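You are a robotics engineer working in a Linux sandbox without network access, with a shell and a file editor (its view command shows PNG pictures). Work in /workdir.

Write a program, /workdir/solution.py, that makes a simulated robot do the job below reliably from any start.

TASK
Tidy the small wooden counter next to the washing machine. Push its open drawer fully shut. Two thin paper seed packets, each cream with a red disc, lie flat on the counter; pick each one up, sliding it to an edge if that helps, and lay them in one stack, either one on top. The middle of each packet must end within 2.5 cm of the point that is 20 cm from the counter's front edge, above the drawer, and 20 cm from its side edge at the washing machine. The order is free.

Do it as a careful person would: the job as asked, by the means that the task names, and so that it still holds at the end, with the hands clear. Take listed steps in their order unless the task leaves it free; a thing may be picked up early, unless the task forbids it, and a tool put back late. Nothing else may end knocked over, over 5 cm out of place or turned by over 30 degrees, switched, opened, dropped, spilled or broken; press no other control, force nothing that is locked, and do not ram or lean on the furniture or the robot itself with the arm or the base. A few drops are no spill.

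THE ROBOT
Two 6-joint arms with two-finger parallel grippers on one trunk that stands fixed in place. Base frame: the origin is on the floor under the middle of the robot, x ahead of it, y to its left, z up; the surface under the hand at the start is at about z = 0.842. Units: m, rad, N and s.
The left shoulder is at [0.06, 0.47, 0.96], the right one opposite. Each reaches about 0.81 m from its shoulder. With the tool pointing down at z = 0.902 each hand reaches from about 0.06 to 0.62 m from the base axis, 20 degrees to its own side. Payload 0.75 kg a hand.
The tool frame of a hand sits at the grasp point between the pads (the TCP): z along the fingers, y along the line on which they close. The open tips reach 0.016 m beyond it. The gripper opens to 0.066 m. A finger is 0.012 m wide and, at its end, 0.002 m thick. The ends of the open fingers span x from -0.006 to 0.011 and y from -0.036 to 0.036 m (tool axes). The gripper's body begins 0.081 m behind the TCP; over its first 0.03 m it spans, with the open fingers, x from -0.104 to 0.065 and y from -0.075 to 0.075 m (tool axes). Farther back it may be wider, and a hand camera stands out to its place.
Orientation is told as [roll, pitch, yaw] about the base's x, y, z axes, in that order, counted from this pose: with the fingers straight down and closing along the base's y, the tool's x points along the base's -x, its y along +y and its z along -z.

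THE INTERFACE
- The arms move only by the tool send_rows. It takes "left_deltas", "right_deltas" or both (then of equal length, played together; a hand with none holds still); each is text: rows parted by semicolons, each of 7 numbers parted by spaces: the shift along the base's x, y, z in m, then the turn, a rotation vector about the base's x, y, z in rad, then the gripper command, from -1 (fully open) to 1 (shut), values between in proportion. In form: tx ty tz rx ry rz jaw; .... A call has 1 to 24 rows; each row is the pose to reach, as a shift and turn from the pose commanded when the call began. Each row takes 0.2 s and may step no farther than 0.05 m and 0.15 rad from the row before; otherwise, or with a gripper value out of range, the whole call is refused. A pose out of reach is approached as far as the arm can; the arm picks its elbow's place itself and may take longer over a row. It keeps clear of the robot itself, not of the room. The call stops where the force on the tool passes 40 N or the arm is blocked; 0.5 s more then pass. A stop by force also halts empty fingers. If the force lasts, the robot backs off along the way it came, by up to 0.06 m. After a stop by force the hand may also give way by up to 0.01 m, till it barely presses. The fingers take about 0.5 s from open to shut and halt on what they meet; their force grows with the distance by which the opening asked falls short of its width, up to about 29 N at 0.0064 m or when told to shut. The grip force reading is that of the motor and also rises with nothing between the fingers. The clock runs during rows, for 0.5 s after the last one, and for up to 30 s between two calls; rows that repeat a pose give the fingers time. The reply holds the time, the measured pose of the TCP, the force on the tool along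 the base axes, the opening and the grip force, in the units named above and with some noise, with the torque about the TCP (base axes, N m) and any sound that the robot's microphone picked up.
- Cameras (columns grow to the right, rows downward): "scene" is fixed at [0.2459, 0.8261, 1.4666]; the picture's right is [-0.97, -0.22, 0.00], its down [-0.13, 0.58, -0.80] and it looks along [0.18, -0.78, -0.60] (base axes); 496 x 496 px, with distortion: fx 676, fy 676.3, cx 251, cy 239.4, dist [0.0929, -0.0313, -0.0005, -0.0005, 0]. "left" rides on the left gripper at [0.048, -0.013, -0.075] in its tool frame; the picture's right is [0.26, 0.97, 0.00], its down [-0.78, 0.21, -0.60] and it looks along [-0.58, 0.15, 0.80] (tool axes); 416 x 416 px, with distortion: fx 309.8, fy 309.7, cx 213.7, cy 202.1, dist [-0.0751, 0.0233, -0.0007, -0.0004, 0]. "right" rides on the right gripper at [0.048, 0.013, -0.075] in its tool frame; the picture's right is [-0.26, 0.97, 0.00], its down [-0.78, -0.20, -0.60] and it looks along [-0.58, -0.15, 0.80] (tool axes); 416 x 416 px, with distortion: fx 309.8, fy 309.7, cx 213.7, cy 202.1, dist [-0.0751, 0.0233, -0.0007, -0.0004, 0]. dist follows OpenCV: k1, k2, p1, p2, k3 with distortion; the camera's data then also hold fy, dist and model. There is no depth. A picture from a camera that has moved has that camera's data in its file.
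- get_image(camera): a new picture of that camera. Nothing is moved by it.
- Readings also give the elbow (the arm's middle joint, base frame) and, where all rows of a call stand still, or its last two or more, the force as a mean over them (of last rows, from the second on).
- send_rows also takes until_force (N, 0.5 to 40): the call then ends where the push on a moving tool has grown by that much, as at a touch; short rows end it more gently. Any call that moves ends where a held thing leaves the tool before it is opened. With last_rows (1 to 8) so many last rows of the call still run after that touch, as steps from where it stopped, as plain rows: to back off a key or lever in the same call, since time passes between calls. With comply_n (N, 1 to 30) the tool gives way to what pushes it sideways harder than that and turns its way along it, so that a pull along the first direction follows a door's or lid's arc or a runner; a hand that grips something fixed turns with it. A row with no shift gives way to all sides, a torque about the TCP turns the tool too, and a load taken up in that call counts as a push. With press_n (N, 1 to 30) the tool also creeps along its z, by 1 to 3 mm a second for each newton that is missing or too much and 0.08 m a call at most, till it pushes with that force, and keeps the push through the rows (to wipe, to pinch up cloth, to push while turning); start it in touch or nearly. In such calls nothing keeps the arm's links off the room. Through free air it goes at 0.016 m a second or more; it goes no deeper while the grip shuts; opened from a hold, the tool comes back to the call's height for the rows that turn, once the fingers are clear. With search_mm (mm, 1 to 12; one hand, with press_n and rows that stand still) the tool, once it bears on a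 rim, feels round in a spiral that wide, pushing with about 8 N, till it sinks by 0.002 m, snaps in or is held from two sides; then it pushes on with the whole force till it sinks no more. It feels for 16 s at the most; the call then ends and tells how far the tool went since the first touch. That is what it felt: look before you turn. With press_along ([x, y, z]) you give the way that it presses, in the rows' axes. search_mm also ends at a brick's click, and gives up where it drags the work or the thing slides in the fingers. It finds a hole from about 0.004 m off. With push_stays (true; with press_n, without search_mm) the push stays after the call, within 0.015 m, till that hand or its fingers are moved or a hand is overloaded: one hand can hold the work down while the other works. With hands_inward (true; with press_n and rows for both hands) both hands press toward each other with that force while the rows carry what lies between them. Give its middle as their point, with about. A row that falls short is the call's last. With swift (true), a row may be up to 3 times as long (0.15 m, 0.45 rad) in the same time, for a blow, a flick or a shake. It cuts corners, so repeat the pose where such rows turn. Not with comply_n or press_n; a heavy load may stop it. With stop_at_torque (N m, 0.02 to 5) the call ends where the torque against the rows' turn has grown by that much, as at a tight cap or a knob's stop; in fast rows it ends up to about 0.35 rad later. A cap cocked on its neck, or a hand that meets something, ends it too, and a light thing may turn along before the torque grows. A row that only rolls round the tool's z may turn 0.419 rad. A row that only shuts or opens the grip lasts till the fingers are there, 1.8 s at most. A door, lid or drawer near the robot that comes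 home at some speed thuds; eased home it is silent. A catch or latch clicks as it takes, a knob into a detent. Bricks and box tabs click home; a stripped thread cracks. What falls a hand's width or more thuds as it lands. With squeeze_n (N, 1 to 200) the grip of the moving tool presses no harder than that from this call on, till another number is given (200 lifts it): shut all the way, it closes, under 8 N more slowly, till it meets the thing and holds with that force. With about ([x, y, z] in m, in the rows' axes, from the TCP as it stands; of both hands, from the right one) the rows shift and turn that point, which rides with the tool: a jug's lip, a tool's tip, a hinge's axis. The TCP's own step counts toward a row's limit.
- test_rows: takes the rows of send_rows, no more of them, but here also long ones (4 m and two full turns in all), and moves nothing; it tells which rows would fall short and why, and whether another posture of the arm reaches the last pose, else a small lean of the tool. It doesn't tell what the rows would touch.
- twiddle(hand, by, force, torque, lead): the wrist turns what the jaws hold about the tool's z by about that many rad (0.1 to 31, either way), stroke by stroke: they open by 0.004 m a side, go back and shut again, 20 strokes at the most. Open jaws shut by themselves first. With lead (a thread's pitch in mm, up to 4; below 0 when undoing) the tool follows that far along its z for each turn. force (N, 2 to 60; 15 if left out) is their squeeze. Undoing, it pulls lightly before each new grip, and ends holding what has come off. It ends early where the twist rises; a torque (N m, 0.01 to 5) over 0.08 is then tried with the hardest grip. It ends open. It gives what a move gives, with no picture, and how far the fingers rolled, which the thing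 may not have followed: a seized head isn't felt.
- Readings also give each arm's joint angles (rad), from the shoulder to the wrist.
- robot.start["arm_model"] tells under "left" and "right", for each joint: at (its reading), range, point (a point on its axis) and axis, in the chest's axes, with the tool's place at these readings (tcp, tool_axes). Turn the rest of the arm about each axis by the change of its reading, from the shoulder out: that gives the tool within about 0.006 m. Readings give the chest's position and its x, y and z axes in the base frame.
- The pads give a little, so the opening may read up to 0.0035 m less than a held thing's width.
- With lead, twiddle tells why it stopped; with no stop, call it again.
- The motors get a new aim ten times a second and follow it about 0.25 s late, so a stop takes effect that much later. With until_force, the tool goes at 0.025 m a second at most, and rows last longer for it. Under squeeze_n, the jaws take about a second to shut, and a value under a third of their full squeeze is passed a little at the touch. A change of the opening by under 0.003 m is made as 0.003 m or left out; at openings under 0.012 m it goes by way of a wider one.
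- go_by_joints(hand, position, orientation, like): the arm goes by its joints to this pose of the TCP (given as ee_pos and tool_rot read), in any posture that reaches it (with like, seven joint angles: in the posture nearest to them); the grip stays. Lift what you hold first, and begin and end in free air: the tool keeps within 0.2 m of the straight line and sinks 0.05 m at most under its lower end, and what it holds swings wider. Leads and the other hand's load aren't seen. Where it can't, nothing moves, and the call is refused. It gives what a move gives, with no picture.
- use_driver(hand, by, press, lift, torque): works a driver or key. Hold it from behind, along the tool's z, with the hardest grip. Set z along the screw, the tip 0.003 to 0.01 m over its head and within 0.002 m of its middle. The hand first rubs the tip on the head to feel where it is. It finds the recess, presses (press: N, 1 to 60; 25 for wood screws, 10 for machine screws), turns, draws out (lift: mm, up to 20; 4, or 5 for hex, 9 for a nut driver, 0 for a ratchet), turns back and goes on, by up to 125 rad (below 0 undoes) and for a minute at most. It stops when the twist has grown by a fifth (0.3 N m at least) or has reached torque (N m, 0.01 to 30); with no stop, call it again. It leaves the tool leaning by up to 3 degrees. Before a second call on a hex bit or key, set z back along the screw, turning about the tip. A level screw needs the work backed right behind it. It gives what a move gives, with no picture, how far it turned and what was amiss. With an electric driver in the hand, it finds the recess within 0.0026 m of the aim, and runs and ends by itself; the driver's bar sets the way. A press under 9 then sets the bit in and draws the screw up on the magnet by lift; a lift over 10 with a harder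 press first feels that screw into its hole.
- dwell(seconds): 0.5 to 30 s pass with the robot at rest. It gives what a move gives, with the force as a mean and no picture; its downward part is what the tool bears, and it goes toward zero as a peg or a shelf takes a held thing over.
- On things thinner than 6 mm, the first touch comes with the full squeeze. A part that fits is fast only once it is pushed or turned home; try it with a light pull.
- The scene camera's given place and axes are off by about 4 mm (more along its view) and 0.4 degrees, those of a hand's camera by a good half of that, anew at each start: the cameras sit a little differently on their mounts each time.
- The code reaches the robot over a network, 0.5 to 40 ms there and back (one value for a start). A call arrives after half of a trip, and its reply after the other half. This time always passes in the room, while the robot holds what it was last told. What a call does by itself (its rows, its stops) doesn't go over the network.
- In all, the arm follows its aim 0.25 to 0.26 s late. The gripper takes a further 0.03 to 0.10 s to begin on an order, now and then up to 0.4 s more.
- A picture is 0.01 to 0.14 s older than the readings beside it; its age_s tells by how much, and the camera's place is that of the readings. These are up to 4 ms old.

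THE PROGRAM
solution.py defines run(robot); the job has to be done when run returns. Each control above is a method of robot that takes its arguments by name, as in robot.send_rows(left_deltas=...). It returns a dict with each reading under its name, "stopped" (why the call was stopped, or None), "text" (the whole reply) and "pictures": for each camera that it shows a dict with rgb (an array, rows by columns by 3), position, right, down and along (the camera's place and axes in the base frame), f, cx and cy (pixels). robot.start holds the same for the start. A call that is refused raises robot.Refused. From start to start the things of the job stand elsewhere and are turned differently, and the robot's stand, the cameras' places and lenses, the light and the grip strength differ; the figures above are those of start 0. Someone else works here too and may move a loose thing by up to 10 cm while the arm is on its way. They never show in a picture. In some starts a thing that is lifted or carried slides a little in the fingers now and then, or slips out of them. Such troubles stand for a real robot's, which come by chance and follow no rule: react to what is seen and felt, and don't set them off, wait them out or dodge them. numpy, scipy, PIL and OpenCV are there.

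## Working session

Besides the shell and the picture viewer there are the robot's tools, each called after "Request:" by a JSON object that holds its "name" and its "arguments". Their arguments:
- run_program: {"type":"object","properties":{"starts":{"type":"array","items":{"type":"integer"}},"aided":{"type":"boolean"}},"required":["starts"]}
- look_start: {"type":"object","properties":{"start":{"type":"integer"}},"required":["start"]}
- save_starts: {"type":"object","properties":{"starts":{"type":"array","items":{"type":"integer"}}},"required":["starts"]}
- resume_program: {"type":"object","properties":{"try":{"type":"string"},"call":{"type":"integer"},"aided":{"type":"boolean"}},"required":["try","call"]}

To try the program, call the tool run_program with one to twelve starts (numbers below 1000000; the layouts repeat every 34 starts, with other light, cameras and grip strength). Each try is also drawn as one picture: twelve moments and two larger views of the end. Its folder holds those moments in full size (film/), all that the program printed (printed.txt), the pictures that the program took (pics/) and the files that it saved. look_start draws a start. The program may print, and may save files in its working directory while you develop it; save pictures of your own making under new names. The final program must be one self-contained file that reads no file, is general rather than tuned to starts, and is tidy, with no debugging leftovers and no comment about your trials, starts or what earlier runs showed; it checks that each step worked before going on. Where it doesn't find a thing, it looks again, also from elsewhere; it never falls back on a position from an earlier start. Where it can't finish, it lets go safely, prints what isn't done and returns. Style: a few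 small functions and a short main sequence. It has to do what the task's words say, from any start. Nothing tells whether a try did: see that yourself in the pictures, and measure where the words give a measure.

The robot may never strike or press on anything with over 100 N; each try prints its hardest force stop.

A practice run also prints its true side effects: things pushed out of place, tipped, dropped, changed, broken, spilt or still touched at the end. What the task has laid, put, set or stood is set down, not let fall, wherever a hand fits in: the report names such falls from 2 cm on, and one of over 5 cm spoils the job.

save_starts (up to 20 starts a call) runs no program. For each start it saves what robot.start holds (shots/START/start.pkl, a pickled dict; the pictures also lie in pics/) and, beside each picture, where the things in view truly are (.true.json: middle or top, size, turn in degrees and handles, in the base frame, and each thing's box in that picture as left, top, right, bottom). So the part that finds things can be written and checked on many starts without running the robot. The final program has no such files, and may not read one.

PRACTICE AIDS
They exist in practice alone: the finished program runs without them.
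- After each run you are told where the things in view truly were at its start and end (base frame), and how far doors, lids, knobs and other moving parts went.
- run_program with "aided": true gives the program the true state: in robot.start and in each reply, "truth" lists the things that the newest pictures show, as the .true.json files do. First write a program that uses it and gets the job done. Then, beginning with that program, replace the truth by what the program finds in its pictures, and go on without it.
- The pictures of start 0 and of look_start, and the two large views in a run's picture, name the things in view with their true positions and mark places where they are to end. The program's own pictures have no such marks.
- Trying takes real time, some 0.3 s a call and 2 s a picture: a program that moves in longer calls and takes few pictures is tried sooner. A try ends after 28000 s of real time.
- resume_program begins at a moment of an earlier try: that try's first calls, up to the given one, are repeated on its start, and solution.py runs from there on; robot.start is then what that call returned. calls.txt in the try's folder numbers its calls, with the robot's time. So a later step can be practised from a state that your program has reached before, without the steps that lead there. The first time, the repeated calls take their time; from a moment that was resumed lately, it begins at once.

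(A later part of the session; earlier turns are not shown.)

View /workdir/runs/023_start442370/film.png

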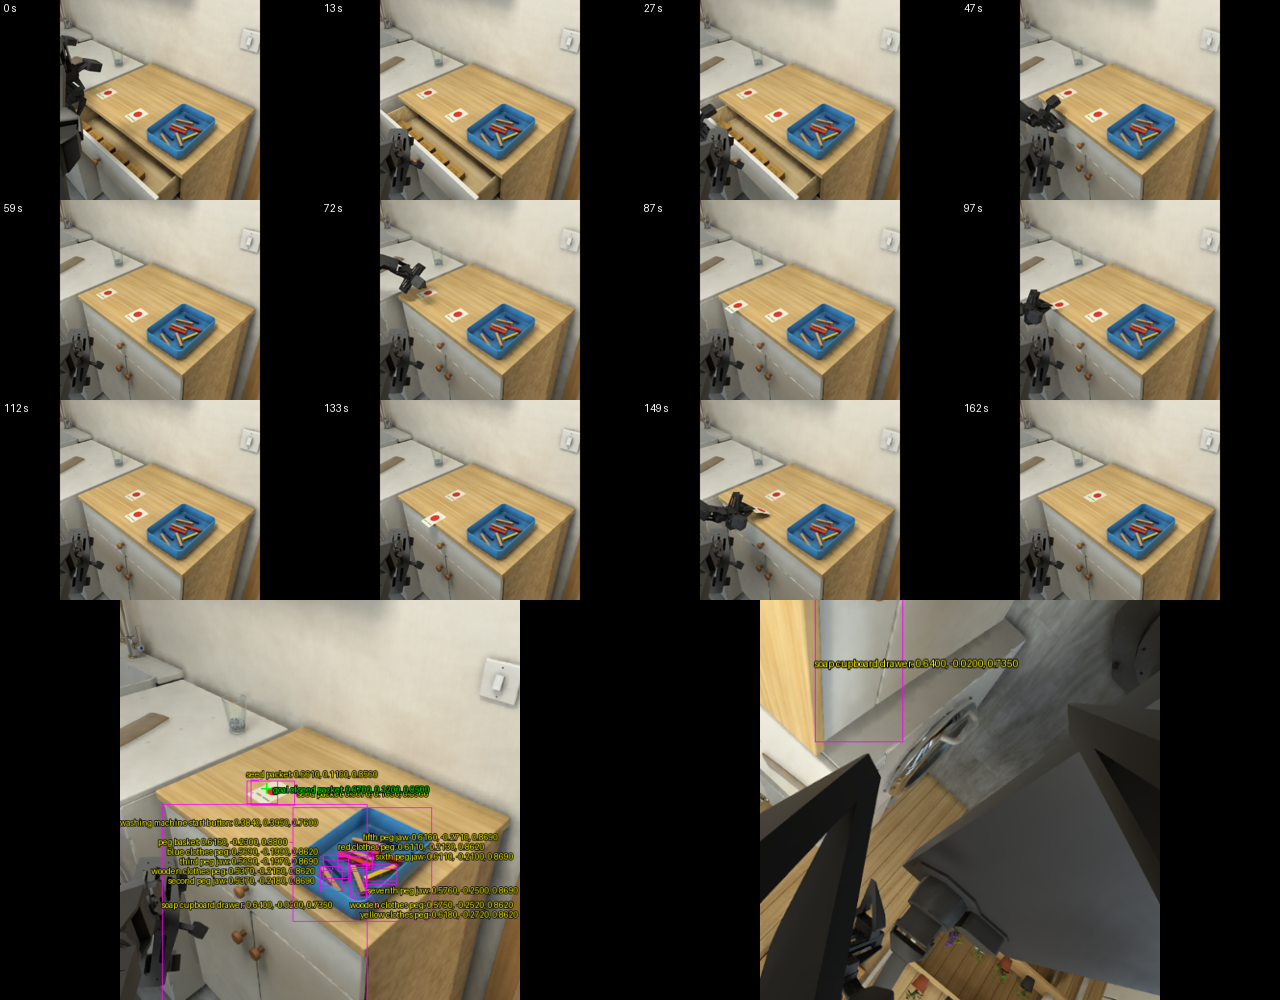

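View /workdir/dev/tmp.png

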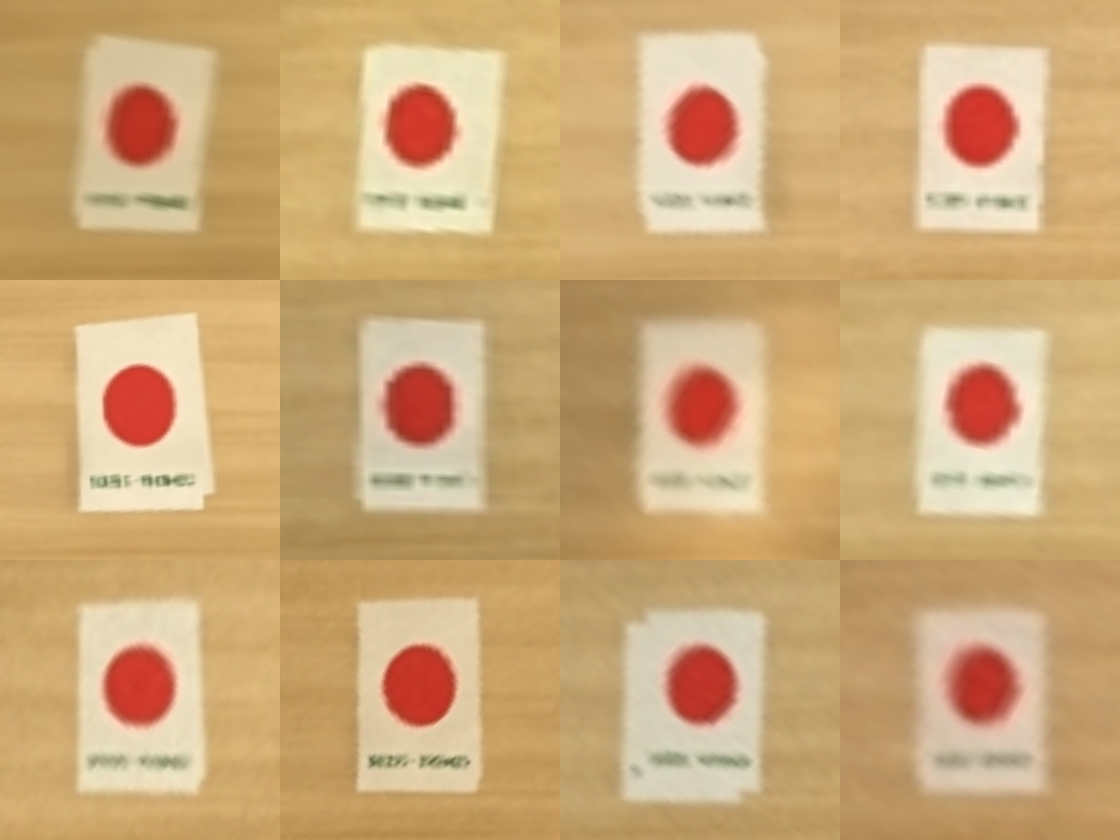

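Request:
{"name": "run_program", "arguments": {"starts": [510035,527070,544106,561141,578177,595212,612248,629283,646319,663354,680390,697425]}}

```text
start 510035: the program ran to its end; ended at 156 s after 82 calls; force stops 1, the hardest at 40 N; side effects: none; picture: runs/024_start510035/film.png
truly, at the start (base frame, m): soap cupboard drawer middle [0.52, 0.03, 0.735], slid to 0.12 (shut 0.0, open 0.336); seed packet middle [0.58, 0.28, 0.856], its own corners [[0.625, 0.249, 0.855], [0.625, 0.309, 0.855], [0.536, 0.311, 0.855], [0.535, 0.251, 0.855]], 100% lying open; folding top top [0.7, 0.03, 0.855], turned -90.0 degrees; seed packet middle [0.57, 0.04, 0.856], its own corners [[0.613, 0.008, 0.855], [0.617, 0.067, 0.855], [0.527, 0.073, 0.855], [0.523, 0.013, 0.855]], 100% lying open; laundry soap bar middle [0.421, 0.183, 0.724], turned -87.0 degrees; laundry soap bar middle [0.421, 0.281, 0.724], turned -88.0 degrees; laundry soap bar middle [0.419, 0.087, 0.724], turned -86.0 degrees; washing machine start button middle [0.384, 0.445, 0.76], slid to -0.0 (shut 0.0, open 0.002); laundry soap bar middle [0.421, -0.009, 0.724], turned -94.0 degrees; laundry soap bar middle [0.42, -0.105, 0.724], turned -86.0 degrees; second peg jaw middle [0.645, -0.168, 0.869], turned to -0.0 degrees (shut 0.0, open 9.0)
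truly, at the end (base frame, m): soap cupboard drawer middle [0.64, 0.03, 0.735], slid to -0.0 (shut 0.0, open 0.336); seed packet middle [0.67, 0.169, 0.856], its own corners [[0.715, 0.138, 0.855], [0.715, 0.198, 0.855], [0.625, 0.199, 0.855], [0.625, 0.139, 0.855]], 100% lying open; folding top top [0.7, 0.03, 0.855], turned -90.0 degrees; seed packet middle [0.668, 0.174, 0.856], its own corners [[0.712, 0.143, 0.856], [0.713, 0.203, 0.855], [0.623, 0.204, 0.855], [0.622, 0.144, 0.855]], 100% lying open; second peg jaw middle [0.645, -0.168, 0.869], turned to -0.0 degrees (shut 0.0, open 9.0)
truly, parts that move: soap cupboard drawer slides from 0 (shut) to 336 (open) mm: 120 at the start, -0 to 120 on the way, -0 at the end; washing machine start button slides from 0 (shut) to 2 (open) mm: -0 at the start, -0 to -0 on the way, -0 at the end; second peg jaw turns from 0 (shut) to 9 (open) degrees: -0 at the start, -0 to -0 on the way, -0 at the end; third peg jaw turns from 0 (shut) to 9 (open) degrees: -0 at the start, -0 to -0 on the way, -0 at the end; soap cupboard left door turns from 0 (shut) to 92 (open) degrees: 0 at the start, 0 to 0 on the way, 0 at the end; sixth peg jaw turns from 0 (shut) to 9 (open) degrees: -0 at the start, -0 to -0 on the way, -0 at the end; ninth peg jaw turns from 0 (shut) to 9 (open) degrees: -0 at the start, -0 to -0 on the way, -0 at the end; fourth peg jaw turns from 0 (shut) to 9 (open) degrees: -0 at the start, -0 to -0 on the way, -0 at the end
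Done: the drawer is shut and the seed packets lie stacked at the goal.

start 527070: the program ran to its end; ended at 149 s after 76 calls; force stops 1, the hardest at 40 N; side effects: none; picture: runs/024_start527070/film.png
truly, at the start (base frame, m): soap cupboard drawer middle [0.47, 0.03, 0.735], slid to 0.12 (shut 0.0, open 0.336); seed packet middle [0.53, 0.28, 0.856], its own corners [[0.575, 0.249, 0.855], [0.576, 0.309, 0.855], [0.486, 0.311, 0.855], [0.485, 0.251, 0.855]], 100% lying open; folding top top [0.65, 0.03, 0.855], turned -90.0 degrees; seed packet middle [0.52, 0.041, 0.855], its own corners [[0.563, 0.008, 0.855], [0.567, 0.068, 0.855], [0.477, 0.073, 0.855], [0.473, 0.014, 0.855]], 100% lying open; second peg jaw middle [0.551, -0.054, 0.869], turned to -0.0 degrees (shut 0.0, open 9.0); wooden clothes peg middle [0.551, -0.052, 0.862], turned -110.0 degrees; laundry soap bar middle [0.371, 0.183, 0.724], turned -88.0 degrees; laundry soap bar middle [0.37, -0.105, 0.724], turned -86.0 degrees; laundry soap bar middle [0.371, -0.009, 0.724], turned -94.0 degrees; third peg jaw middle [0.583, -0.033, 0.869], turned to -0.0 degrees (shut 0.0, open 9.0); laundry soap bar middle [0.369, 0.087, 0.724], turned -86.0 degrees; seventh peg jaw middle [0.59, -0.086, 0.869], turned to -0.0 degrees (shut 0.0, open 9.0); blue clothes peg middle [0.583, -0.035, 0.862], turned 79.0 degrees; wooden clothes peg middle [0.589, -0.088, 0.862], turned 57.0 degrees; laundry soap bar middle [0.371, 0.281, 0.724], turned -88.0 degrees; sixth peg jaw middle [0.625, -0.046, 0.869], turned to -0.0 degrees (shut 0.0, open 9.0)
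truly, at the end (base frame, m): soap cupboard drawer middle [0.59, 0.03, 0.735], slid to -0.0 (shut 0.0, open 0.336); seed packet middle [0.617, 0.173, 0.856], its own corners [[0.663, 0.144, 0.855], [0.661, 0.204, 0.855], [0.571, 0.202, 0.855], [0.573, 0.142, 0.855]], 100% lying open; folding top top [0.65, 0.03, 0.855], turned -90.0 degrees; seed packet middle [0.616, 0.174, 0.856], its own corners [[0.662, 0.145, 0.855], [0.66, 0.205, 0.855], [0.571, 0.202, 0.855], [0.572, 0.143, 0.855]], 100% lying open; washing machine start button middle [0.334, 0.445, 0.76], slid to -0.0 (shut 0.0, open 0.002); second peg jaw middle [0.551, -0.054, 0.869], turned to -0.0 degrees (shut 0.0, open 9.0); wooden clothes peg middle [0.551, -0.052, 0.862], turned -110.0 degrees; seventh peg jaw middle [0.59, -0.086, 0.869], turned to -0.0 degrees (shut 0.0, open 9.0); wooden clothes peg middle [0.589, -0.088, 0.862], turned 57.0 degrees; third peg jaw middle [0.583, -0.033, 0.869], turned to -0.0 degrees (shut 0.0, open 9.0); blue clothes peg middle [0.583, -0.035, 0.862], turned 79.0 degrees; fifth peg jaw middle [0.63, -0.107, 0.869], turned to -0.0 degrees (shut 0.0, open 9.0); yellow clothes peg middle [0.632, -0.108, 0.862], turned 164.0 degrees; peg basket middle [0.63, -0.066, 0.88], turned -87.0 degrees; sixth peg jaw middle [0.625, -0.046, 0.869], turned to -0.0 degrees (shut 0.0, open 9.0); red clothes peg middle [0.625, -0.048, 0.862], turned 104.0 degrees
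truly, parts that move: soap cupboard drawer slides from 0 (shut) to 336 (open) mm: 120 at the start, -0 to 120 on the way, -0 at the end; second peg jaw turns from 0 (shut) to 9 (open) degrees: -0 at the start, -0 to -0 on the way, -0 at the end; third peg jaw turns from 0 (shut) to 9 (open) degrees: -0 at the start, -0 to -0 on the way, -0 at the end; seventh peg jaw turns from 0 (shut) to 9 (open) degrees: -0 at the start, -0 to -0 on the way, -0 at the end; sixth peg jaw turns from 0 (shut) to 9 (open) degrees: -0 at the start, -0 to -0 on the way, -0 at the end; fifth peg jaw turns from 0 (shut) to 9 (open) degrees: -0 at the start, -0 to -0 on the way, -0 at the end; washing machine start button slides from 0 (shut) to 2 (open) mm: -0 at the start, -0 to -0 on the way, -0 at the end; ninth peg jaw turns from 0 (shut) to 9 (open) degrees: -0 at the start, -0 to -0 on the way, -0 at the end
Done: the drawer is shut and the seed packets lie stacked at the goal.

start 544106: the program ran to its end; ended at 148 s after 77 calls; force stops 1, the hardest at 46 N; side effects: none; picture: runs/024_start544106/film.png
truly, at the start (base frame, m): soap cupboard drawer middle [0.47, 0.03, 0.735], slid to 0.12 (shut 0.0, open 0.336); seed packet middle [0.53, 0.28, 0.856], its own corners [[0.575, 0.249, 0.855], [0.575, 0.309, 0.855], [0.486, 0.311, 0.855], [0.485, 0.251, 0.855]], 100% lying open; folding top top [0.65, 0.03, 0.855], turned -90.0 degrees; seed packet middle [0.52, 0.04, 0.856], its own corners [[0.563, 0.008, 0.855], [0.567, 0.067, 0.855], [0.477, 0.073, 0.855], [0.473, 0.013, 0.855]], 100% lying open; second peg jaw middle [0.466, -0.168, 0.869], turned to -0.0 degrees (shut 0.0, open 9.0); wooden clothes peg middle [0.466, -0.166, 0.862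], turned -110.0 degrees; third peg jaw middle [0.498, -0.147, 0.869], turned to -0.0 degrees (shut 0.0, open 9.0); blue clothes peg middle [0.498, -0.149, 0.862], turned 79.0 degrees; seventh peg jaw middle [0.505, -0.2, 0.869], turned to -0.0 degrees (shut 0.0, open 9.0); wooden clothes peg middle [0.504, -0.202, 0.862], turned 57.0 degrees; sixth peg jaw middle [0.54, -0.16, 0.869], turned to -0.0 degrees (shut 0.0, open 9.0); red clothes peg middle [0.54, -0.162, 0.862], turned 104.0 degrees; peg basket middle [0.545, -0.18, 0.88], turned -87.0 degrees; ninth peg jaw middle [0.557, -0.157, 0.869], turned to -0.0 degrees (shut 0.0, open 9.0); wooden clothes peg middle [0.557, -0.155, 0.862], turned -77.0 degrees; fifth peg jaw middle [0.545, -0.221, 0.869], turned to -0.0 degrees (shut 0.0, open 9.0)
truly, at the end (base frame, m): soap cupboard drawer middle [0.59, 0.03, 0.735], slid to -0.0 (shut 0.0, open 0.336); seed packet middle [0.623, 0.176, 0.856], its own corners [[0.665, 0.142, 0.855], [0.671, 0.202, 0.855], [0.581, 0.21, 0.855], [0.575, 0.151, 0.855]], 100% lying open; folding top top [0.65, 0.03, 0.855], turned -90.0 degrees; seed packet middle [0.62, 0.179, 0.856], its own corners [[0.663, 0.146, 0.856], [0.667, 0.206, 0.855], [0.577, 0.212, 0.855], [0.574, 0.152, 0.855]], 100% lying open; second peg jaw middle [0.466, -0.168, 0.869], turned to -0.0 degrees (shut 0.0, open 9.0); wooden clothes peg middle [0.466, -0.166, 0.862], turned -110.0 degrees; third peg jaw middle [0.498, -0.147, 0.869], turned to -0.0 degrees (shut 0.0, open 9.0); seventh peg jaw middle [0.505, -0.2, 0.869], turned to -0.0 degrees (shut 0.0, open 9.0); blue clothes peg middle [0.498, -0.149, 0.862], turned 79.0 degrees; wooden clothes peg middle [0.504, -0.202, 0.862], turned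 57.0 degrees; sixth peg jaw middle [0.54, -0.16, 0.869], turned to -0.0 degrees (shut 0.0, open 9.0); red clothes peg middle [0.54, -0.162, 0.862], turned 104.0 degrees; fifth peg jaw middle [0.545, -0.221, 0.869], turned to -0.0 degrees (shut 0.0, open 9.0); peg basket middle [0.545, -0.18, 0.88], turned -87.0 degrees; yellow clothes peg middle [0.547, -0.222, 0.862], turned 164.0 degrees; ninth peg jaw middle [0.557, -0.157, 0.869], turned to -0.0 degrees (shut 0.0, open 9.0)
truly, parts that move: soap cupboard drawer slides from 0 (shut) to 336 (open) mm: 120 at the start, -0 to 120 on the way, -0 at the end; second peg jaw turns from 0 (shut) to 9 (open) degrees: -0 at the start, -0 to -0 on the way, -0 at the end; third peg jaw turns from 0 (shut) to 9 (open) degrees: -0 at the start, -0 to -0 on the way, -0 at the end; seventh peg jaw turns from 0 (shut) to 9 (open) degrees: -0 at the start, -0 to -0 on the way, -0 at the end; sixth peg jaw turns from 0 (shut) to 9 (open) degrees: -0 at the start, -0 to -0 on the way, -0 at the end; ninth peg jaw turns from 0 (shut) to 9 (open) degrees: -0 at the start, -0 to -0 on the way, -0 at the end; fifth peg jaw turns from 0 (shut) to 9 (open) degrees: -0 at the start, -0 to -0 on the way, -0 at the end; washing machine start button slides from 0 (shut) to 2 (open) mm: -0 at the start, -0 to -0 on the way, -0 at the end
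Done: the drawer is shut and the seed packets lie stacked at the goal.

start 561141: the program ran to its end; ended at 146 s after 75 calls; force stops 1, the hardest at 55 N; side effects: none; picture: runs/024_start561141/film.png
truly, at the start (base frame, m): soap cupboard drawer middle [0.52, 0.03, 0.735], slid to 0.12 (shut 0.0, open 0.336); seed packet middle [0.58, 0.28, 0.856], its own corners [[0.625, 0.249, 0.855], [0.626, 0.309, 0.855], [0.536, 0.311, 0.855], [0.535, 0.251, 0.855]], 100% lying open; folding top top [0.7, 0.03, 0.855], turned -90.0 degrees; seed packet middle [0.57, 0.04, 0.856], its own corners [[0.613, 0.008, 0.855], [0.617, 0.067, 0.855], [0.527, 0.072, 0.855], [0.523, 0.013, 0.855]], 100% lying open; laundry soap bar middle [0.421, 0.281, 0.724], turned -88.0 degrees; laundry soap bar middle [0.42, -0.105, 0.724], turned -86.0 degrees; washing machine start button middle [0.384, 0.445, 0.76], slid to -0.0 (shut 0.0, open 0.002); laundry soap bar middle [0.421, 0.183, 0.724], turned -88.0 degrees; laundry soap bar middle [0.421, -0.009, 0.724], turned -94.0 degrees; laundry soap bar middle [0.419, 0.087, 0.724], turned -86.0 degrees
truly, at the end (base frame, m): soap cupboard drawer middle [0.64, 0.03, 0.735], slid to 0.0 (shut 0.0, open 0.336); seed packet middle [0.669, 0.177, 0.856], its own corners [[0.715, 0.148, 0.855], [0.713, 0.208, 0.855], [0.623, 0.205, 0.855], [0.625, 0.145, 0.855]], 100% lying open; folding top top [0.7, 0.03, 0.855], turned -90.0 degrees; seed packet middle [0.671, 0.174, 0.856], its own corners [[0.716, 0.145, 0.855], [0.715, 0.205, 0.855], [0.625, 0.203, 0.856], [0.626, 0.143, 0.855]], 100% lying open; washing machine start button middle [0.384, 0.445, 0.76], slid to -0.0 (shut 0.0, open 0.002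)
truly, parts that move: soap cupboard drawer slides from 0 (shut) to 336 (open) mm: 120 at the start, -0 to 120 on the way, 0 at the end; washing machine start button slides from 0 (shut) to 2 (open) mm: -0 at the start, -0 to -0 on the way, -0 at the end; third peg jaw turns from 0 (shut) to 9 (open) degrees: -0 at the start, -0 to -0 on the way, -0 at the end; second peg jaw turns from 0 (shut) to 9 (open) degrees: -0 at the start, -0 to -0 on the way, -0 at the end; sixth peg jaw turns from 0 (shut) to 9 (open) degrees: -0 at the start, -0 to -0 on the way, -0 at the end; ninth peg jaw turns from 0 (shut) to 9 (open) degrees: -0 at the start, -0 to -0 on the way, -0 at the end; seventh peg jaw turns from 0 (shut) to 9 (open) degrees: -0 at the start, -0 to -0 on the way, -0 at the end
Done: the drawer is shut and the seed packets lie stacked at the goal.

start 578177: the program ran to its end; ended at 148 s after 76 calls; force stops 1, the hardest at 40 N; side effects: none; picture: runs/024_start578177/film.png
truly, at the start (base frame, m): soap cupboard drawer middle [0.47, -0.02, 0.735], slid to 0.12 (shut 0.0, open 0.336); seed packet middle [0.53, 0.23, 0.856], its own corners [[0.575, 0.199, 0.855], [0.575, 0.259, 0.855], [0.486, 0.261, 0.855], [0.485, 0.201, 0.855]], 100% lying open; folding top top [0.65, -0.02, 0.855], turned -90.0 degrees; seed packet middle [0.52, -0.01, 0.856], its own corners [[0.563, -0.042, 0.855], [0.567, 0.017, 0.855], [0.477, 0.023, 0.855], [0.473, -0.037, 0.855]], 100% lying open; laundry soap bar middle [0.371, 0.133, 0.724], turned -87.0 degrees; laundry soap bar middle [0.371, 0.231, 0.724], turned -88.0 degrees; laundry soap bar middle [0.369, 0.037, 0.724], turned -86.0 degrees; laundry soap bar middle [0.371,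 -0.059, 0.724], turned -94.0 degrees; washing machine start button middle [0.334, 0.395, 0.76], slid to -0.0 (shut 0.0, open 0.002); laundry soap bar middle [0.37, -0.155, 0.724], turned -86.0 degrees; second peg jaw middle [0.551, -0.252, 0.869], turned to -0.0 degrees (shut 0.0, open 9.0); third peg jaw middle [0.583, -0.231, 0.869], turned to -0.0 degrees (shut 0.0, open 9.0); blue clothes peg middle [0.583, -0.233, 0.862], turned 79.0 degrees; seventh peg jaw middle [0.59, -0.284, 0.869], turned to -0.0 degrees (shut 0.0, open 9.0); wooden clothes peg middle [0.589, -0.286, 0.862], turned 57.0 degrees; sixth peg jaw middle [0.625, -0.244, 0.869], turned to -0.0 degrees (shut 0.0, open 9.0)
truly, at the end (base frame, m): soap cupboard drawer middle [0.59, -0.02, 0.735], slid to -0.0 (shut 0.0, open 0.336); seed packet middle [0.617, 0.125, 0.856], its own corners [[0.663, 0.096, 0.855], [0.661, 0.156, 0.855], [0.571, 0.153, 0.856], [0.573, 0.093, 0.855]], 100% lying open; folding top top [0.65, -0.02, 0.855], turned -90.0 degrees; seed packet middle [0.621, 0.119, 0.856], its own corners [[0.668, 0.091, 0.855], [0.665, 0.151, 0.855], [0.575, 0.147, 0.857], [0.578, 0.087, 0.855]], 100% lying open; washing machine start button middle [0.334, 0.395, 0.76], slid to -0.0 (shut 0.0, open 0.002); second peg jaw middle [0.551, -0.252, 0.869], turned to -0.0 degrees (shut 0.0, open 9.0); third peg jaw middle [0.583, -0.231, 0.869], turned to -0.0 degrees (shut 0.0, open 9.0); seventh peg jaw middle [0.59, -0.284, 0.869], turned to -0.0 degrees (shut 0.0, open 9.0); wooden clothes peg middle [0.589, -0.286, 0.862], turned 57.0 degrees; washing machine power button middle [0.334, 0.5, 0.76], slid to -0.0 (shut 0.0, open 0.002); sixth peg jaw middle [0.625, -0.244, 0.869], turned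 to -0.0 degrees (shut 0.0, open 9.0); peg basket middle [0.63, -0.264, 0.88], turned -87.0 degrees; fifth peg jaw middle [0.63, -0.305, 0.869], turned to -0.0 degrees (shut 0.0, open 9.0); ninth peg jaw middle [0.642, -0.241, 0.869], turned to -0.0 degrees (shut 0.0, open 9.0); yellow clothes peg middle [0.632, -0.306, 0.862], turned 164.0 degrees
truly, parts that move: soap cupboard drawer slides from 0 (shut) to 336 (open) mm: 120 at the start, -0 to 120 on the way, -0 at the end; washing machine start button slides from 0 (shut) to 2 (open) mm: -0 at the start, -0 to -0 on the way, -0 at the end; second peg jaw turns from 0 (shut) to 9 (open) degrees: -0 at the start, -0 to -0 on the way, -0 at the end; third peg jaw turns from 0 (shut) to 9 (open) degrees: -0 at the start, -0 to -0 on the way, -0 at the end; seventh peg jaw turns from 0 (shut) to 9 (open) degrees: -0 at the start, -0 to -0 on the way, -0 at the end; sixth peg jaw turns from 0 (shut) to 9 (open) degrees: -0 at the start, -0 to -0 on the way, -0 at the end; washing machine power button slides from 0 (shut) to 2 (open) mm: -0 at the start, -0 to -0 on the way, -0 at the end; ninth peg jaw turns from 0 (shut) to 9 (open) degrees: -0 at the start, -0 to -0 on the way, -0 at the end
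Done: the drawer is shut and the seed packets lie stacked at the goal.

start 595212: the program ran to its end; ended at 153 s after 80 calls; force stops 1, the hardest at 47 N; side effects: none; picture: runs/024_start595212/film.png
truly, at the start (base frame, m): soap cupboard drawer middle [0.52, 0.03, 0.735], slid to 0.12 (shut 0.0, open 0.336); seed packet middle [0.58, 0.28, 0.856], its own corners [[0.625, 0.249, 0.855], [0.625, 0.309, 0.855], [0.536, 0.311, 0.855], [0.535, 0.251, 0.855]], 100% lying open; folding top top [0.7, 0.03, 0.855], turned -90.0 degrees; seed packet middle [0.57, 0.04, 0.856], its own corners [[0.613, 0.008, 0.855], [0.617, 0.067, 0.855], [0.527, 0.073, 0.855], [0.523, 0.013, 0.855]], 100% lying open; laundry soap bar middle [0.421, 0.183, 0.724], turned -87.0 degrees; laundry soap bar middle [0.42, -0.105, 0.724], turned -86.0 degrees; laundry soap bar middle [0.421, 0.281, 0.724], turned -88.0 degrees; laundry soap bar middle [0.421, -0.009, 0.724], turned -94.0 degrees; laundry soap bar middle [0.419, 0.087, 0.724], turned -86.0 degrees; washing machine start button middle [0.384, 0.445, 0.76], slid to -0.0 (shut 0.0, open 0.002); second peg jaw middle [0.745, -0.168, 0.869], turned to -0.0 degrees (shut 0.0, open 9.0); wooden clothes peg middle [0.745, -0.166, 0.862], turned -110.0 degrees
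truly, at the end (base frame, m): soap cupboard drawer middle [0.64, 0.03, 0.735], slid to -0.0 (shut 0.0, open 0.336); seed packet middle [0.669, 0.173, 0.856], its own corners [[0.713, 0.141, 0.855], [0.716, 0.201, 0.855], [0.626, 0.204, 0.855], [0.623, 0.144, 0.855]], 100% lying open; folding top top [0.7, 0.03, 0.855], turned -90.0 degrees; seed packet middle [0.664, 0.175, 0.856], its own corners [[0.708, 0.144, 0.856], [0.71, 0.204, 0.855], [0.62, 0.207, 0.855], [0.618, 0.147, 0.855]], 100% lying open
truly, parts that move: soap cupboard drawer slides from 0 (shut) to 336 (open) mm: 120 at the start, -0 to 120 on the way, -0 at the end; washing machine start button slides from 0 (shut) to 2 (open) mm: -0 at the start, -0 to -0 on the way, -0 at the end; second peg jaw turns from 0 (shut) to 9 (open) degrees: -0 at the start, -0 to -0 on the way, -0 at the end; third peg jaw turns from 0 (shut) to 9 (open) degrees: -0 at the start, -0 to -0 on the way, -0 at the end; sixth peg jaw turns from 0 (shut) to 9 (open) degrees: -0 at the start, -0 to -0 on the way, -0 at the end; ninth peg jaw turns from 0 (shut) to 9 (open) degrees: -0 at the start, -0 to -0 on the way, -0 at the end; seventh peg jaw turns from 0 (shut) to 9 (open) degrees: -0 at the start, -0 to -0 on the way, -0 at the end
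Done: the drawer is shut and the seed packets lie stacked at the goal.

start 612248: the program ran to its end; ended at 352 s after 205 calls; force stops 1, the hardest at 50 N; side effects: none; picture: runs/024_start612248/film.png
truly, at the start (base frame, m): soap cupboard drawer middle [0.47, -0.02, 0.735], slid to 0.12 (shut 0.0, open 0.336); seed packet middle [0.53, 0.23, 0.856], its own corners [[0.575, 0.199, 0.855], [0.576, 0.259, 0.855], [0.486, 0.261, 0.855], [0.485, 0.201, 0.855]], 100% lying open; folding top top [0.65, -0.02, 0.855], turned -90.0 degrees; seed packet middle [0.52, -0.01, 0.856], its own corners [[0.563, -0.042, 0.855], [0.567, 0.017, 0.855], [0.477, 0.022, 0.855], [0.473, -0.037, 0.855]], 100% lying open; laundry soap bar middle [0.371, 0.133, 0.724], turned -88.0 degrees; laundry soap bar middle [0.371, 0.231, 0.724], turned -88.0 degrees; laundry soap bar middle [0.369, 0.037, 0.724], turned -86.0 degrees; laundry soap bar middle [0.371, -0.059, 0.724], turned -94.0 degrees; washing machine start button middle [0.334, 0.395, 0.76], slid to -0.0 (shut 0.0, open 0.002); laundry soap bar middle [0.37, -0.155, 0.724], turned -86.0 degrees
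truly, at the end (base frame, m): soap cupboard drawer middle [0.59, -0.02, 0.735], slid to -0.0 (shut 0.0, open 0.336); seed packet middle [0.621, 0.128, 0.857], its own corners [[0.664, 0.097, 0.856], [0.667, 0.157, 0.855], [0.577, 0.16, 0.855], [0.575, 0.1, 0.86]], 100% lying open; folding top top [0.65, -0.02, 0.855], turned -90.0 degrees; seed packet middle [0.627, 0.127, 0.856], its own corners [[0.669, 0.093, 0.855], [0.674, 0.153, 0.855], [0.585, 0.16, 0.855], [0.58, 0.101, 0.856]], 100% lying open
truly, parts that move: soap cupboard drawer slides from 0 (shut) to 336 (open) mm: 120 at the start, -0 to 120 on the way, -0 at the end; washing machine start button slides from 0 (shut) to 2 (open) mm: -0 at the start, -0 to -0 on the way, -0 at the end; soap cupboard left door turns from 0 (shut) to 92 (open) degrees: 0 at the start, 0 to 0 on the way, 0 at the end; third peg jaw turns from 0 (shut) to 9 (open) degrees: -0 at the start, -0 to -0 on the way, -0 at the end; second peg jaw turns from 0 (shut) to 9 (open) degrees: -0 at the start, -0 to -0 on the way, -0 at the end; sixth peg jaw turns from 0 (shut) to 9 (open) degrees: -0 at the start, -0 to -0 on the way, -0 at the end; ninth peg jaw turns from 0 (shut) to 9 (open) degrees: -0 at the start, -0 to -0 on the way, -0 at the end; seventh peg jaw turns from 0 (shut) to 9 (open) degrees: -0 at the start, -0 to -0 on the way, -0 at the end
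Done: the drawer is shut and the seed packets lie stacked at the goal.

start 629283: the program ran to its end; ended at 158 s after 83 calls; force stops 1, the hardest at 62 N; side effects: none; picture: runs/024_start629283/film.png
truly, at the start (base frame, m): soap cupboard drawer middle [0.47, -0.02, 0.735], slid to 0.12 (shut 0.0, open 0.336); seed packet middle [0.53, 0.23, 0.856], its own corners [[0.575, 0.199, 0.855], [0.576, 0.259, 0.855], [0.486, 0.261, 0.855], [0.485, 0.201, 0.855]], 100% lying open; folding top top [0.65, -0.02, 0.855], turned -90.0 degrees; seed packet middle [0.518, -0.01, 0.855], its own corners [[0.561, -0.042, 0.855], [0.564, 0.018, 0.855], [0.474, 0.023, 0.855], [0.471, -0.037, 0.855]], 100% lying open; laundry soap bar middle [0.371, 0.133, 0.724], turned -88.0 degrees; second peg jaw middle [0.551, -0.106, 0.869], turned to -0.0 degrees (shut 0.0, open 9.0); laundry soap bar middle [0.371, 0.231, 0.724], turned -88.0 degrees; laundry soap bar middle [0.369, 0.037, 0.724], turned -86.0 degrees; laundry soap bar middle [0.371, -0.059, 0.724], turned -94.0 degrees; laundry soap bar middle [0.37, -0.155, 0.724], turned -86.0 degrees; third peg jaw middle [0.583, -0.085, 0.869], turned to -0.0 degrees (shut 0.0, open 9.0); blue clothes peg middle [0.583, -0.087, 0.862], turned 79.0 degrees; seventh peg jaw middle [0.59, -0.138, 0.869], turned to -0.0 degrees (shut 0.0, open 9.0); wooden clothes peg middle [0.589, -0.14, 0.862], turned 57.0 degrees; washing machine start button middle [0.334, 0.395, 0.76], slid to -0.0 (shut 0.0, open 0.002); sixth peg jaw middle [0.625, -0.098, 0.869], turned to -0.0 degrees (shut 0.0, open 9.0)
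truly, at the end (base frame, m): soap cupboard drawer middle [0.59, -0.02, 0.735], slid to 0.0 (shut 0.0, open 0.336); seed packet middle [0.625, 0.123, 0.856], its own corners [[0.669, 0.091, 0.855], [0.671, 0.151, 0.855], [0.581, 0.154, 0.855], [0.579, 0.094, 0.855]], 100% lying open; folding top top [0.65, -0.02, 0.855], turned -90.0 degrees; seed packet middle [0.623, 0.129, 0.856], its own corners [[0.668, 0.099, 0.856], [0.668, 0.159, 0.855], [0.578, 0.158, 0.855], [0.578, 0.098, 0.856]], 100% lying open; second peg jaw middle [0.551, -0.106, 0.869], turned to -0.0 degrees (shut 0.0, open 9.0); seventh peg jaw middle [0.59, -0.138, 0.869], turned to -0.0 degrees (shut 0.0, open 9.0); third peg jaw middle [0.583, -0.084, 0.869], turned to -0.0 degrees (shut 0.0, open 9.0); blue clothes peg middle [0.583, -0.087, 0.862], turned 79.0 degrees; fifth peg jaw middle [0.63, -0.159, 0.869], turned to -0.0 degrees (shut 0.0, open 9.0); sixth peg jaw middle [0.625, -0.098, 0.869], turned to -0.0 degrees (shut 0.0, open 9.0); peg basket middle [0.63, -0.118, 0.88], turned -87.0 degrees; red clothes peg middle [0.625, -0.1, 0.862], turned 104.0 degrees; ninth peg jaw middle [0.643, -0.095, 0.869], turned to -0.0 degrees (shut 0.0, open 9.0); wooden clothes peg middle [0.642, -0.093, 0.862], turned -77.0 degrees
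truly, parts that move: soap cupboard drawer slides from 0 (shut) to 336 (open) mm: 120 at the start, -0 to 120 on the way, 0 at the end; second peg jaw turns from 0 (shut) to 9 (open) degrees: -0 at the start, -0 to -0 on the way, -0 at the end; third peg jaw turns from 0 (shut) to 9 (open) degrees: -0 at the start, -0 to -0 on the way, -0 at the end; seventh peg jaw turns from 0 (shut) to 9 (open) degrees: -0 at the start, -0 to -0 on the way, -0 at the end; washing machine start button slides from 0 (shut) to 2 (open) mm: -0 at the start, -0 to -0 on the way, -0 at the end; sixth peg jaw turns from 0 (shut) to 9 (open) degrees: -0 at the start, -0 to -0 on the way, -0 at the end; fifth peg jaw turns from 0 (shut) to 9 (open) degrees: -0 at the start, -0 to -0 on the way, -0 at the end; ninth peg jaw turns from 0 (shut) to 9 (open) degrees: -0 at the start, -0 to -0 on the way, -0 at the end
Done: the drawer is shut and the seed packets lie stacked at the goal.

start 646319: the program ran to its end; ended at 145 s after 74 calls; force stops 1, the hardest at 40 N; side effects: none; picture: runs/024_start646319/film.png
truly, at the start (base frame, m): soap cupboard drawer middle [0.47, -0.02, 0.735], slid to 0.12 (shut 0.0, open 0.336); seed packet middle [0.53, 0.23, 0.856], its own corners [[0.575, 0.199, 0.855], [0.576, 0.259, 0.855], [0.486, 0.261, 0.855], [0.485, 0.201, 0.855]], 100% lying open; folding top top [0.65, -0.02, 0.855], turned -90.0 degrees; seed packet middle [0.52, -0.01, 0.856], its own corners [[0.563, -0.042, 0.855], [0.567, 0.017, 0.855], [0.477, 0.022, 0.855], [0.473, -0.037, 0.855]], 100% lying open; laundry soap bar middle [0.37, -0.155, 0.724], turned -86.0 degrees; laundry soap bar middle [0.371, -0.059, 0.724], turned -94.0 degrees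; laundry soap bar middle [0.369, 0.037, 0.724], turned -86.0 degrees; laundry soap bar middle [0.371, 0.133, 0.724], turned -88.0 degrees; second peg jaw middle [0.656, -0.218, 0.869], turned to -0.0 degrees (shut 0.0, open 9.0); wooden clothes peg middle [0.656, -0.216, 0.862], turned -110.0 degrees; laundry soap bar middle [0.371, 0.231, 0.724], turned -88.0 degrees; third peg jaw middle [0.688, -0.197, 0.869], turned to -0.0 degrees (shut 0.0, open 9.0); blue clothes peg middle [0.688, -0.199, 0.862], turned 79.0 degrees; seventh peg jaw middle [0.695, -0.25, 0.869], turned to -0.0 degrees (shut 0.0, open 9.0); wooden clothes peg middle [0.694, -0.252, 0.862], turned 57.0 degrees; washing machine start button middle [0.334, 0.395, 0.76], slid to -0.0 (shut 0.0, open 0.002)
truly, at the end (base frame, m): soap cupboard drawer middle [0.59, -0.02, 0.735], slid to -0.0 (shut 0.0, open 0.336); seed packet middle [0.622, 0.125, 0.856], its own corners [[0.669, 0.098, 0.855], [0.665, 0.158, 0.855], [0.575, 0.152, 0.855], [0.579, 0.093, 0.855]], 100% lying open; folding top top [0.65, -0.02, 0.855], turned -90.0 degrees; seed packet middle [0.622, 0.122, 0.856], its own corners [[0.669, 0.095, 0.855], [0.665, 0.155, 0.855], [0.575, 0.149, 0.856], [0.579, 0.09, 0.855]], 100% lying open; second peg jaw middle [0.656, -0.218, 0.869], turned to -0.0 degrees (shut 0.0, open 9.0); wooden clothes peg middle [0.656, -0.216, 0.862], turned -110.0 degrees
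truly, parts that move: soap cupboard drawer slides from 0 (shut) to 336 (open) mm: 120 at the start, -0 to 120 on the way, -0 at the end; second peg jaw turns from 0 (shut) to 9 (open) degrees: -0 at the start, -0 to -0 on the way, -0 at the end; third peg jaw turns from 0 (shut) to 9 (open) degrees: -0 at the start, -0 to -0 on the way, -0 at the end; seventh peg jaw turns from 0 (shut) to 9 (open) degrees: -0 at the start, -0 to -0 on the way, -0 at the end; washing machine start button slides from 0 (shut) to 2 (open) mm: -0 at the start, -0 to -0 on the way, -0 at the end; sixth peg jaw turns from 0 (shut) to 9 (open) degrees: -0 at the start, -0 to -0 on the way, -0 at the end; ninth peg jaw turns from 0 (shut) to 9 (open) degrees: -0 at the start, -0 to -0 on the way, -0 at the end
Done: the drawer is shut and the seed packets lie stacked at the goal.

start 663354: the program ran to its end; ended at 155 s after 81 calls; force stops 1, the hardest at 50 N; side effects: none; picture: runs/024_start663354/film.png
truly, at the start (base frame, m): soap cupboard drawer middle [0.47, -0.02, 0.735], slid to 0.12 (shut 0.0, open 0.336); seed packet middle [0.53, 0.23, 0.856], its own corners [[0.575, 0.199, 0.855], [0.575, 0.259, 0.855], [0.486, 0.261, 0.855], [0.485, 0.201, 0.855]], 100% lying open; folding top top [0.65, -0.02, 0.855], turned -90.0 degrees; seed packet middle [0.52, -0.01, 0.856], its own corners [[0.563, -0.042, 0.855], [0.567, 0.017, 0.855], [0.477, 0.023, 0.855], [0.473, -0.037, 0.855]], 100% lying open; second peg jaw middle [0.484, -0.218, 0.869], turned to -0.0 degrees (shut 0.0, open 9.0); wooden clothes peg middle [0.484, -0.216, 0.862], turned -110.0 degrees; third peg jaw middle [0.516, -0.197, 0.869], turned to -0.0 degrees (shut 0.0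, open 9.0); blue clothes peg middle [0.516, -0.199, 0.862], turned 79.0 degrees; seventh peg jaw middle [0.523, -0.25, 0.869], turned to -0.0 degrees (shut 0.0, open 9.0); wooden clothes peg middle [0.522, -0.252, 0.862], turned 57.0 degrees; sixth peg jaw middle [0.558, -0.21, 0.869], turned to -0.0 degrees (shut 0.0, open 9.0); red clothes peg middle [0.558, -0.212, 0.862], turned 104.0 degrees; laundry soap bar middle [0.37, -0.155, 0.724], turned -86.0 degrees; laundry soap bar middle [0.371, 0.133, 0.724], turned -87.0 degrees; laundry soap bar middle [0.371, -0.059, 0.724], turned -94.0 degrees; peg basket middle [0.563, -0.23, 0.88], turned -87.0 degrees
truly, at the end (base frame, m): soap cupboard drawer middle [0.59, -0.02, 0.735], slid to -0.0 (shut 0.0, open 0.336); seed packet middle [0.621, 0.128, 0.856], its own corners [[0.665, 0.097, 0.855], [0.667, 0.157, 0.855], [0.577, 0.16, 0.855], [0.575, 0.1, 0.856]], 100% lying open; folding top top [0.65, -0.02, 0.855], turned -90.0 degrees; seed packet middle [0.618, 0.135, 0.856], its own corners [[0.663, 0.105, 0.856], [0.663, 0.165, 0.855], [0.573, 0.165, 0.855], [0.573, 0.105, 0.856]], 100% lying open; second peg jaw middle [0.484, -0.218, 0.869], turned to -0.0 degrees (shut 0.0, open 9.0); wooden clothes peg middle [0.484, -0.216, 0.862], turned -110.0 degrees; third peg jaw middle [0.516, -0.197, 0.869], turned to -0.0 degrees (shut 0.0, open 9.0); seventh peg jaw middle [0.523, -0.25, 0.869], turned to -0.0 degrees (shut 0.0, open 9.0); sixth peg jaw middle [0.558, -0.21, 0.869], turned to -0.0 degrees (shut 0.0, open 9.0); red clothes peg middle [0.558, -0.212, 0.862], turned 104.0 degrees; peg basket middle [0.563, -0.23, 0.88], turned -87.0 degrees; fifth peg jaw middle [0.563, -0.271, 0.869], turned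 to -0.0 degrees (shut 0.0, open 9.0); yellow clothes peg middle [0.565, -0.272, 0.862], turned 164.0 degrees; ninth peg jaw middle [0.575, -0.207, 0.869], turned to -0.0 degrees (shut 0.0, open 9.0); wooden clothes peg middle [0.575, -0.205, 0.862], turned -77.0 degrees; first peg jaw middle [0.608, -0.247, 0.869], turned to -0.0 degrees (shut 0.0, open 9.0)
truly, parts that move: soap cupboard drawer slides from 0 (shut) to 336 (open) mm: 120 at the start, -0 to 120 on the way, -0 at the end; second peg jaw turns from 0 (shut) to 9 (open) degrees: -0 at the start, -0 to -0 on the way, -0 at the end; third peg jaw turns from 0 (shut) to 9 (open) degrees: -0 at the start, -0 to -0 on the way, -0 at the end; seventh peg jaw turns from 0 (shut) to 9 (open) degrees: -0 at the start, -0 to -0 on the way, -0 at the end; sixth peg jaw turns from 0 (shut) to 9 (open) degrees: -0 at the start, -0 to -0 on the way, -0 at the end; washing machine start button slides from 0 (shut) to 2 (open) mm: -0 at the start, -0 to -0 on the way, -0 at the end; fifth peg jaw turns from 0 (shut) to 9 (open) degrees: -0 at the start, -0 to -0 on the way, -0 at the end; ninth peg jaw turns from 0 (shut) to 9 (open) degrees: -0 at the start, -0 to -0 on the way, -0 at the end
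Done: the drawer is shut and the seed packets lie stacked at the goal.

start 680390: the program ran to its end; ended at 150 s after 76 calls; force stops 1, the hardest at 51 N; side effects: none; picture: runs/024_start680390/film.png
truly, at the start (base frame, m): soap cupboard drawer middle [0.47, -0.02, 0.735], slid to 0.12 (shut 0.0, open 0.336); seed packet middle [0.53, 0.23, 0.856], its own corners [[0.575, 0.199, 0.855], [0.576, 0.259, 0.855], [0.486, 0.261, 0.855], [0.485, 0.201, 0.855]], 100% lying open; folding top top [0.65, -0.02, 0.855], turned -90.0 degrees; seed packet middle [0.52, -0.01, 0.856], its own corners [[0.563, -0.042, 0.855], [0.567, 0.017, 0.855], [0.477, 0.022, 0.855], [0.473, -0.037, 0.855]], 100% lying open; laundry soap bar middle [0.37, -0.155, 0.724], turned -86.0 degrees; laundry soap bar middle [0.371, -0.059, 0.724], turned -94.0 degrees; second peg jaw middle [0.61, -0.218, 0.869], turned to -0.0 degrees (shut 0.0, open 9.0); laundry soap bar middle [0.369, 0.037, 0.724], turned -86.0 degrees; third peg jaw middle [0.642, -0.197, 0.869], turned to -0.0 degrees (shut 0.0, open 9.0); blue clothes peg middle [0.642, -0.199, 0.862], turned 79.0 degrees; seventh peg jaw middle [0.649, -0.25, 0.869], turned to -0.0 degrees (shut 0.0, open 9.0); wooden clothes peg middle [0.648, -0.252, 0.862], turned 57.0 degrees; laundry soap bar middle [0.371, 0.133, 0.724], turned -88.0 degrees; sixth peg jaw middle [0.684, -0.21, 0.869], turned to -0.0 degrees (shut 0.0, open 9.0); red clothes peg middle [0.684, -0.213, 0.862], turned 104.0 degrees; peg basket middle [0.689, -0.23, 0.88], turned -87.0 degrees
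truly, at the end (base frame, m): soap cupboard drawer middle [0.59, -0.02, 0.735], slid to -0.0 (shut 0.0, open 0.336); seed packet middle [0.628, 0.119, 0.856], its own corners [[0.671, 0.086, 0.855], [0.675, 0.145, 0.855], [0.586, 0.152, 0.855], [0.581, 0.092, 0.855]], 100% lying open; folding top top [0.65, -0.02, 0.855], turned -90.0 degrees; seed packet middle [0.626, 0.125, 0.856], its own corners [[0.67, 0.095, 0.856], [0.671, 0.155, 0.855], [0.581, 0.156, 0.855], [0.58, 0.096, 0.856]], 100% lying open; second peg jaw middle [0.61, -0.218, 0.869], turned to -0.0 degrees (shut 0.0, open 9.0); third peg jaw middle [0.642, -0.197, 0.869], turned to -0.0 degrees (shut 0.0, open 9.0); seventh peg jaw middle [0.649, -0.25, 0.869], turned to -0.0 degrees (shut 0.0, open 9.0); wooden clothes peg middle [0.648, -0.252, 0.862], turned 57.0 degrees
truly, parts that move: soap cupboard drawer slides from 0 (shut) to 336 (open) mm: 120 at the start, -0 to 120 on the way, -0 at the end; second peg jaw turns from 0 (shut) to 9 (open) degrees: -0 at the start, -0 to -0 on the way, -0 at the end; third peg jaw turns from 0 (shut) to 9 (open) degrees: -0 at the start, -0 to -0 on the way, -0 at the end; seventh peg jaw turns from 0 (shut) to 9 (open) degrees: -0 at the start, -0 to -0 on the way, -0 at the end; sixth peg jaw turns from 0 (shut) to 9 (open) degrees: -0 at the start, -0 to -0 on the way, -0 at the end; washing machine start button slides from 0 (shut) to 2 (open) mm: -0 at the start, -0 to -0 on the way, -0 at the end; ninth peg jaw turns from 0 (shut) to 9 (open) degrees: -0 at the start, -0 to -0 on the way, -0 at the end; fourth peg jaw turns from 0 (shut) to 9 (open) degrees: -0 at the start, -0 to -0 on the way, -0 at the end
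Done: the drawer is shut and the seed packets lie stacked at the goal.

start 697425: the program ran to its end; ended at 162 s after 85 calls; force stops 1, the hardest at 40 N; side effects: none; picture: runs/024_start697425/film.png
truly, at the start (base frame, m): soap cupboard drawer middle [0.52, -0.02, 0.735], slid to 0.12 (shut 0.0, open 0.336); seed packet middle [0.58, 0.23, 0.856], its own corners [[0.625, 0.199, 0.855], [0.625, 0.259, 0.855], [0.536, 0.261, 0.855], [0.535, 0.201, 0.855]], 100% lying open; folding top top [0.7, -0.02, 0.855], turned -90.0 degrees; seed packet middle [0.57, -0.01, 0.856], its own corners [[0.613, -0.042, 0.855], [0.617, 0.017, 0.855], [0.527, 0.023, 0.855], [0.523, -0.037, 0.855]], 100% lying open; laundry soap bar middle [0.421, 0.231, 0.724], turned -88.0 degrees; laundry soap bar middle [0.421, 0.133, 0.724], turned -87.0 degrees; washing machine start button middle [0.384, 0.395, 0.76], slid to -0.0 (shut 0.0, open 0.002); laundry soap bar middle [0.419, 0.037, 0.724], turned -86.0 degrees; laundry soap bar middle [0.421, -0.059, 0.724], turned -94.0 degrees; laundry soap bar middle [0.42, -0.155, 0.724], turned -86.0 degrees; washing machine power button middle [0.384, 0.5, 0.76], slid to -0.0 (shut 0.0, open 0.002)
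truly, at the end (base frame, m): soap cupboard drawer middle [0.64, -0.02, 0.735], slid to 0.0 (shut 0.0, open 0.336); seed packet middle [0.668, 0.119, 0.856], its own corners [[0.713, 0.088, 0.855], [0.713, 0.148, 0.855], [0.623, 0.149, 0.855], [0.623, 0.089, 0.855]], 100% lying open; folding top top [0.7, -0.02, 0.855], turned -90.0 degrees; seed packet middle [0.668, 0.123, 0.856], its own corners [[0.712, 0.093, 0.856], [0.713, 0.153, 0.855], [0.623, 0.154, 0.855], [0.623, 0.094, 0.856]], 100% lying open
truly, parts that move: soap cupboard drawer slides from 0 (shut) to 336 (open) mm: 120 at the start, -0 to 120 on the way, 0 at the end; washing machine start button slides from 0 (shut) to 2 (open) mm: -0 at the start, -0 to -0 on the way, -0 at the end; washing machine power button slides from 0 (shut) to 2 (open) mm: -0 at the start, -0 to -0 on the way, -0 at the end; soap cupboard left door turns from 0 (shut) to 92 (open) degrees: 0 at the start, 0 to 0 on the way, 0 at the end; second peg jaw turns from 0 (shut) to 9 (open) degrees: -0 at the start, -0 to -0 on the way, -0 at the end; third peg jaw turns from 0 (shut) to 9 (open) degrees: -0 at the start, -0 to -0 on the way, -0 at the end; sixth peg jaw turns from 0 (shut) to 9 (open) degrees: -0 at the start, -0 to -0 on the way, -0 at the end; ninth peg jaw turns from 0 (shut) to 9 (open) degrees: -0 at the start, -0 to -0 on the way, -0 at the end
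Done: the drawer is shut and the seed packets lie stacked at the goal.
```

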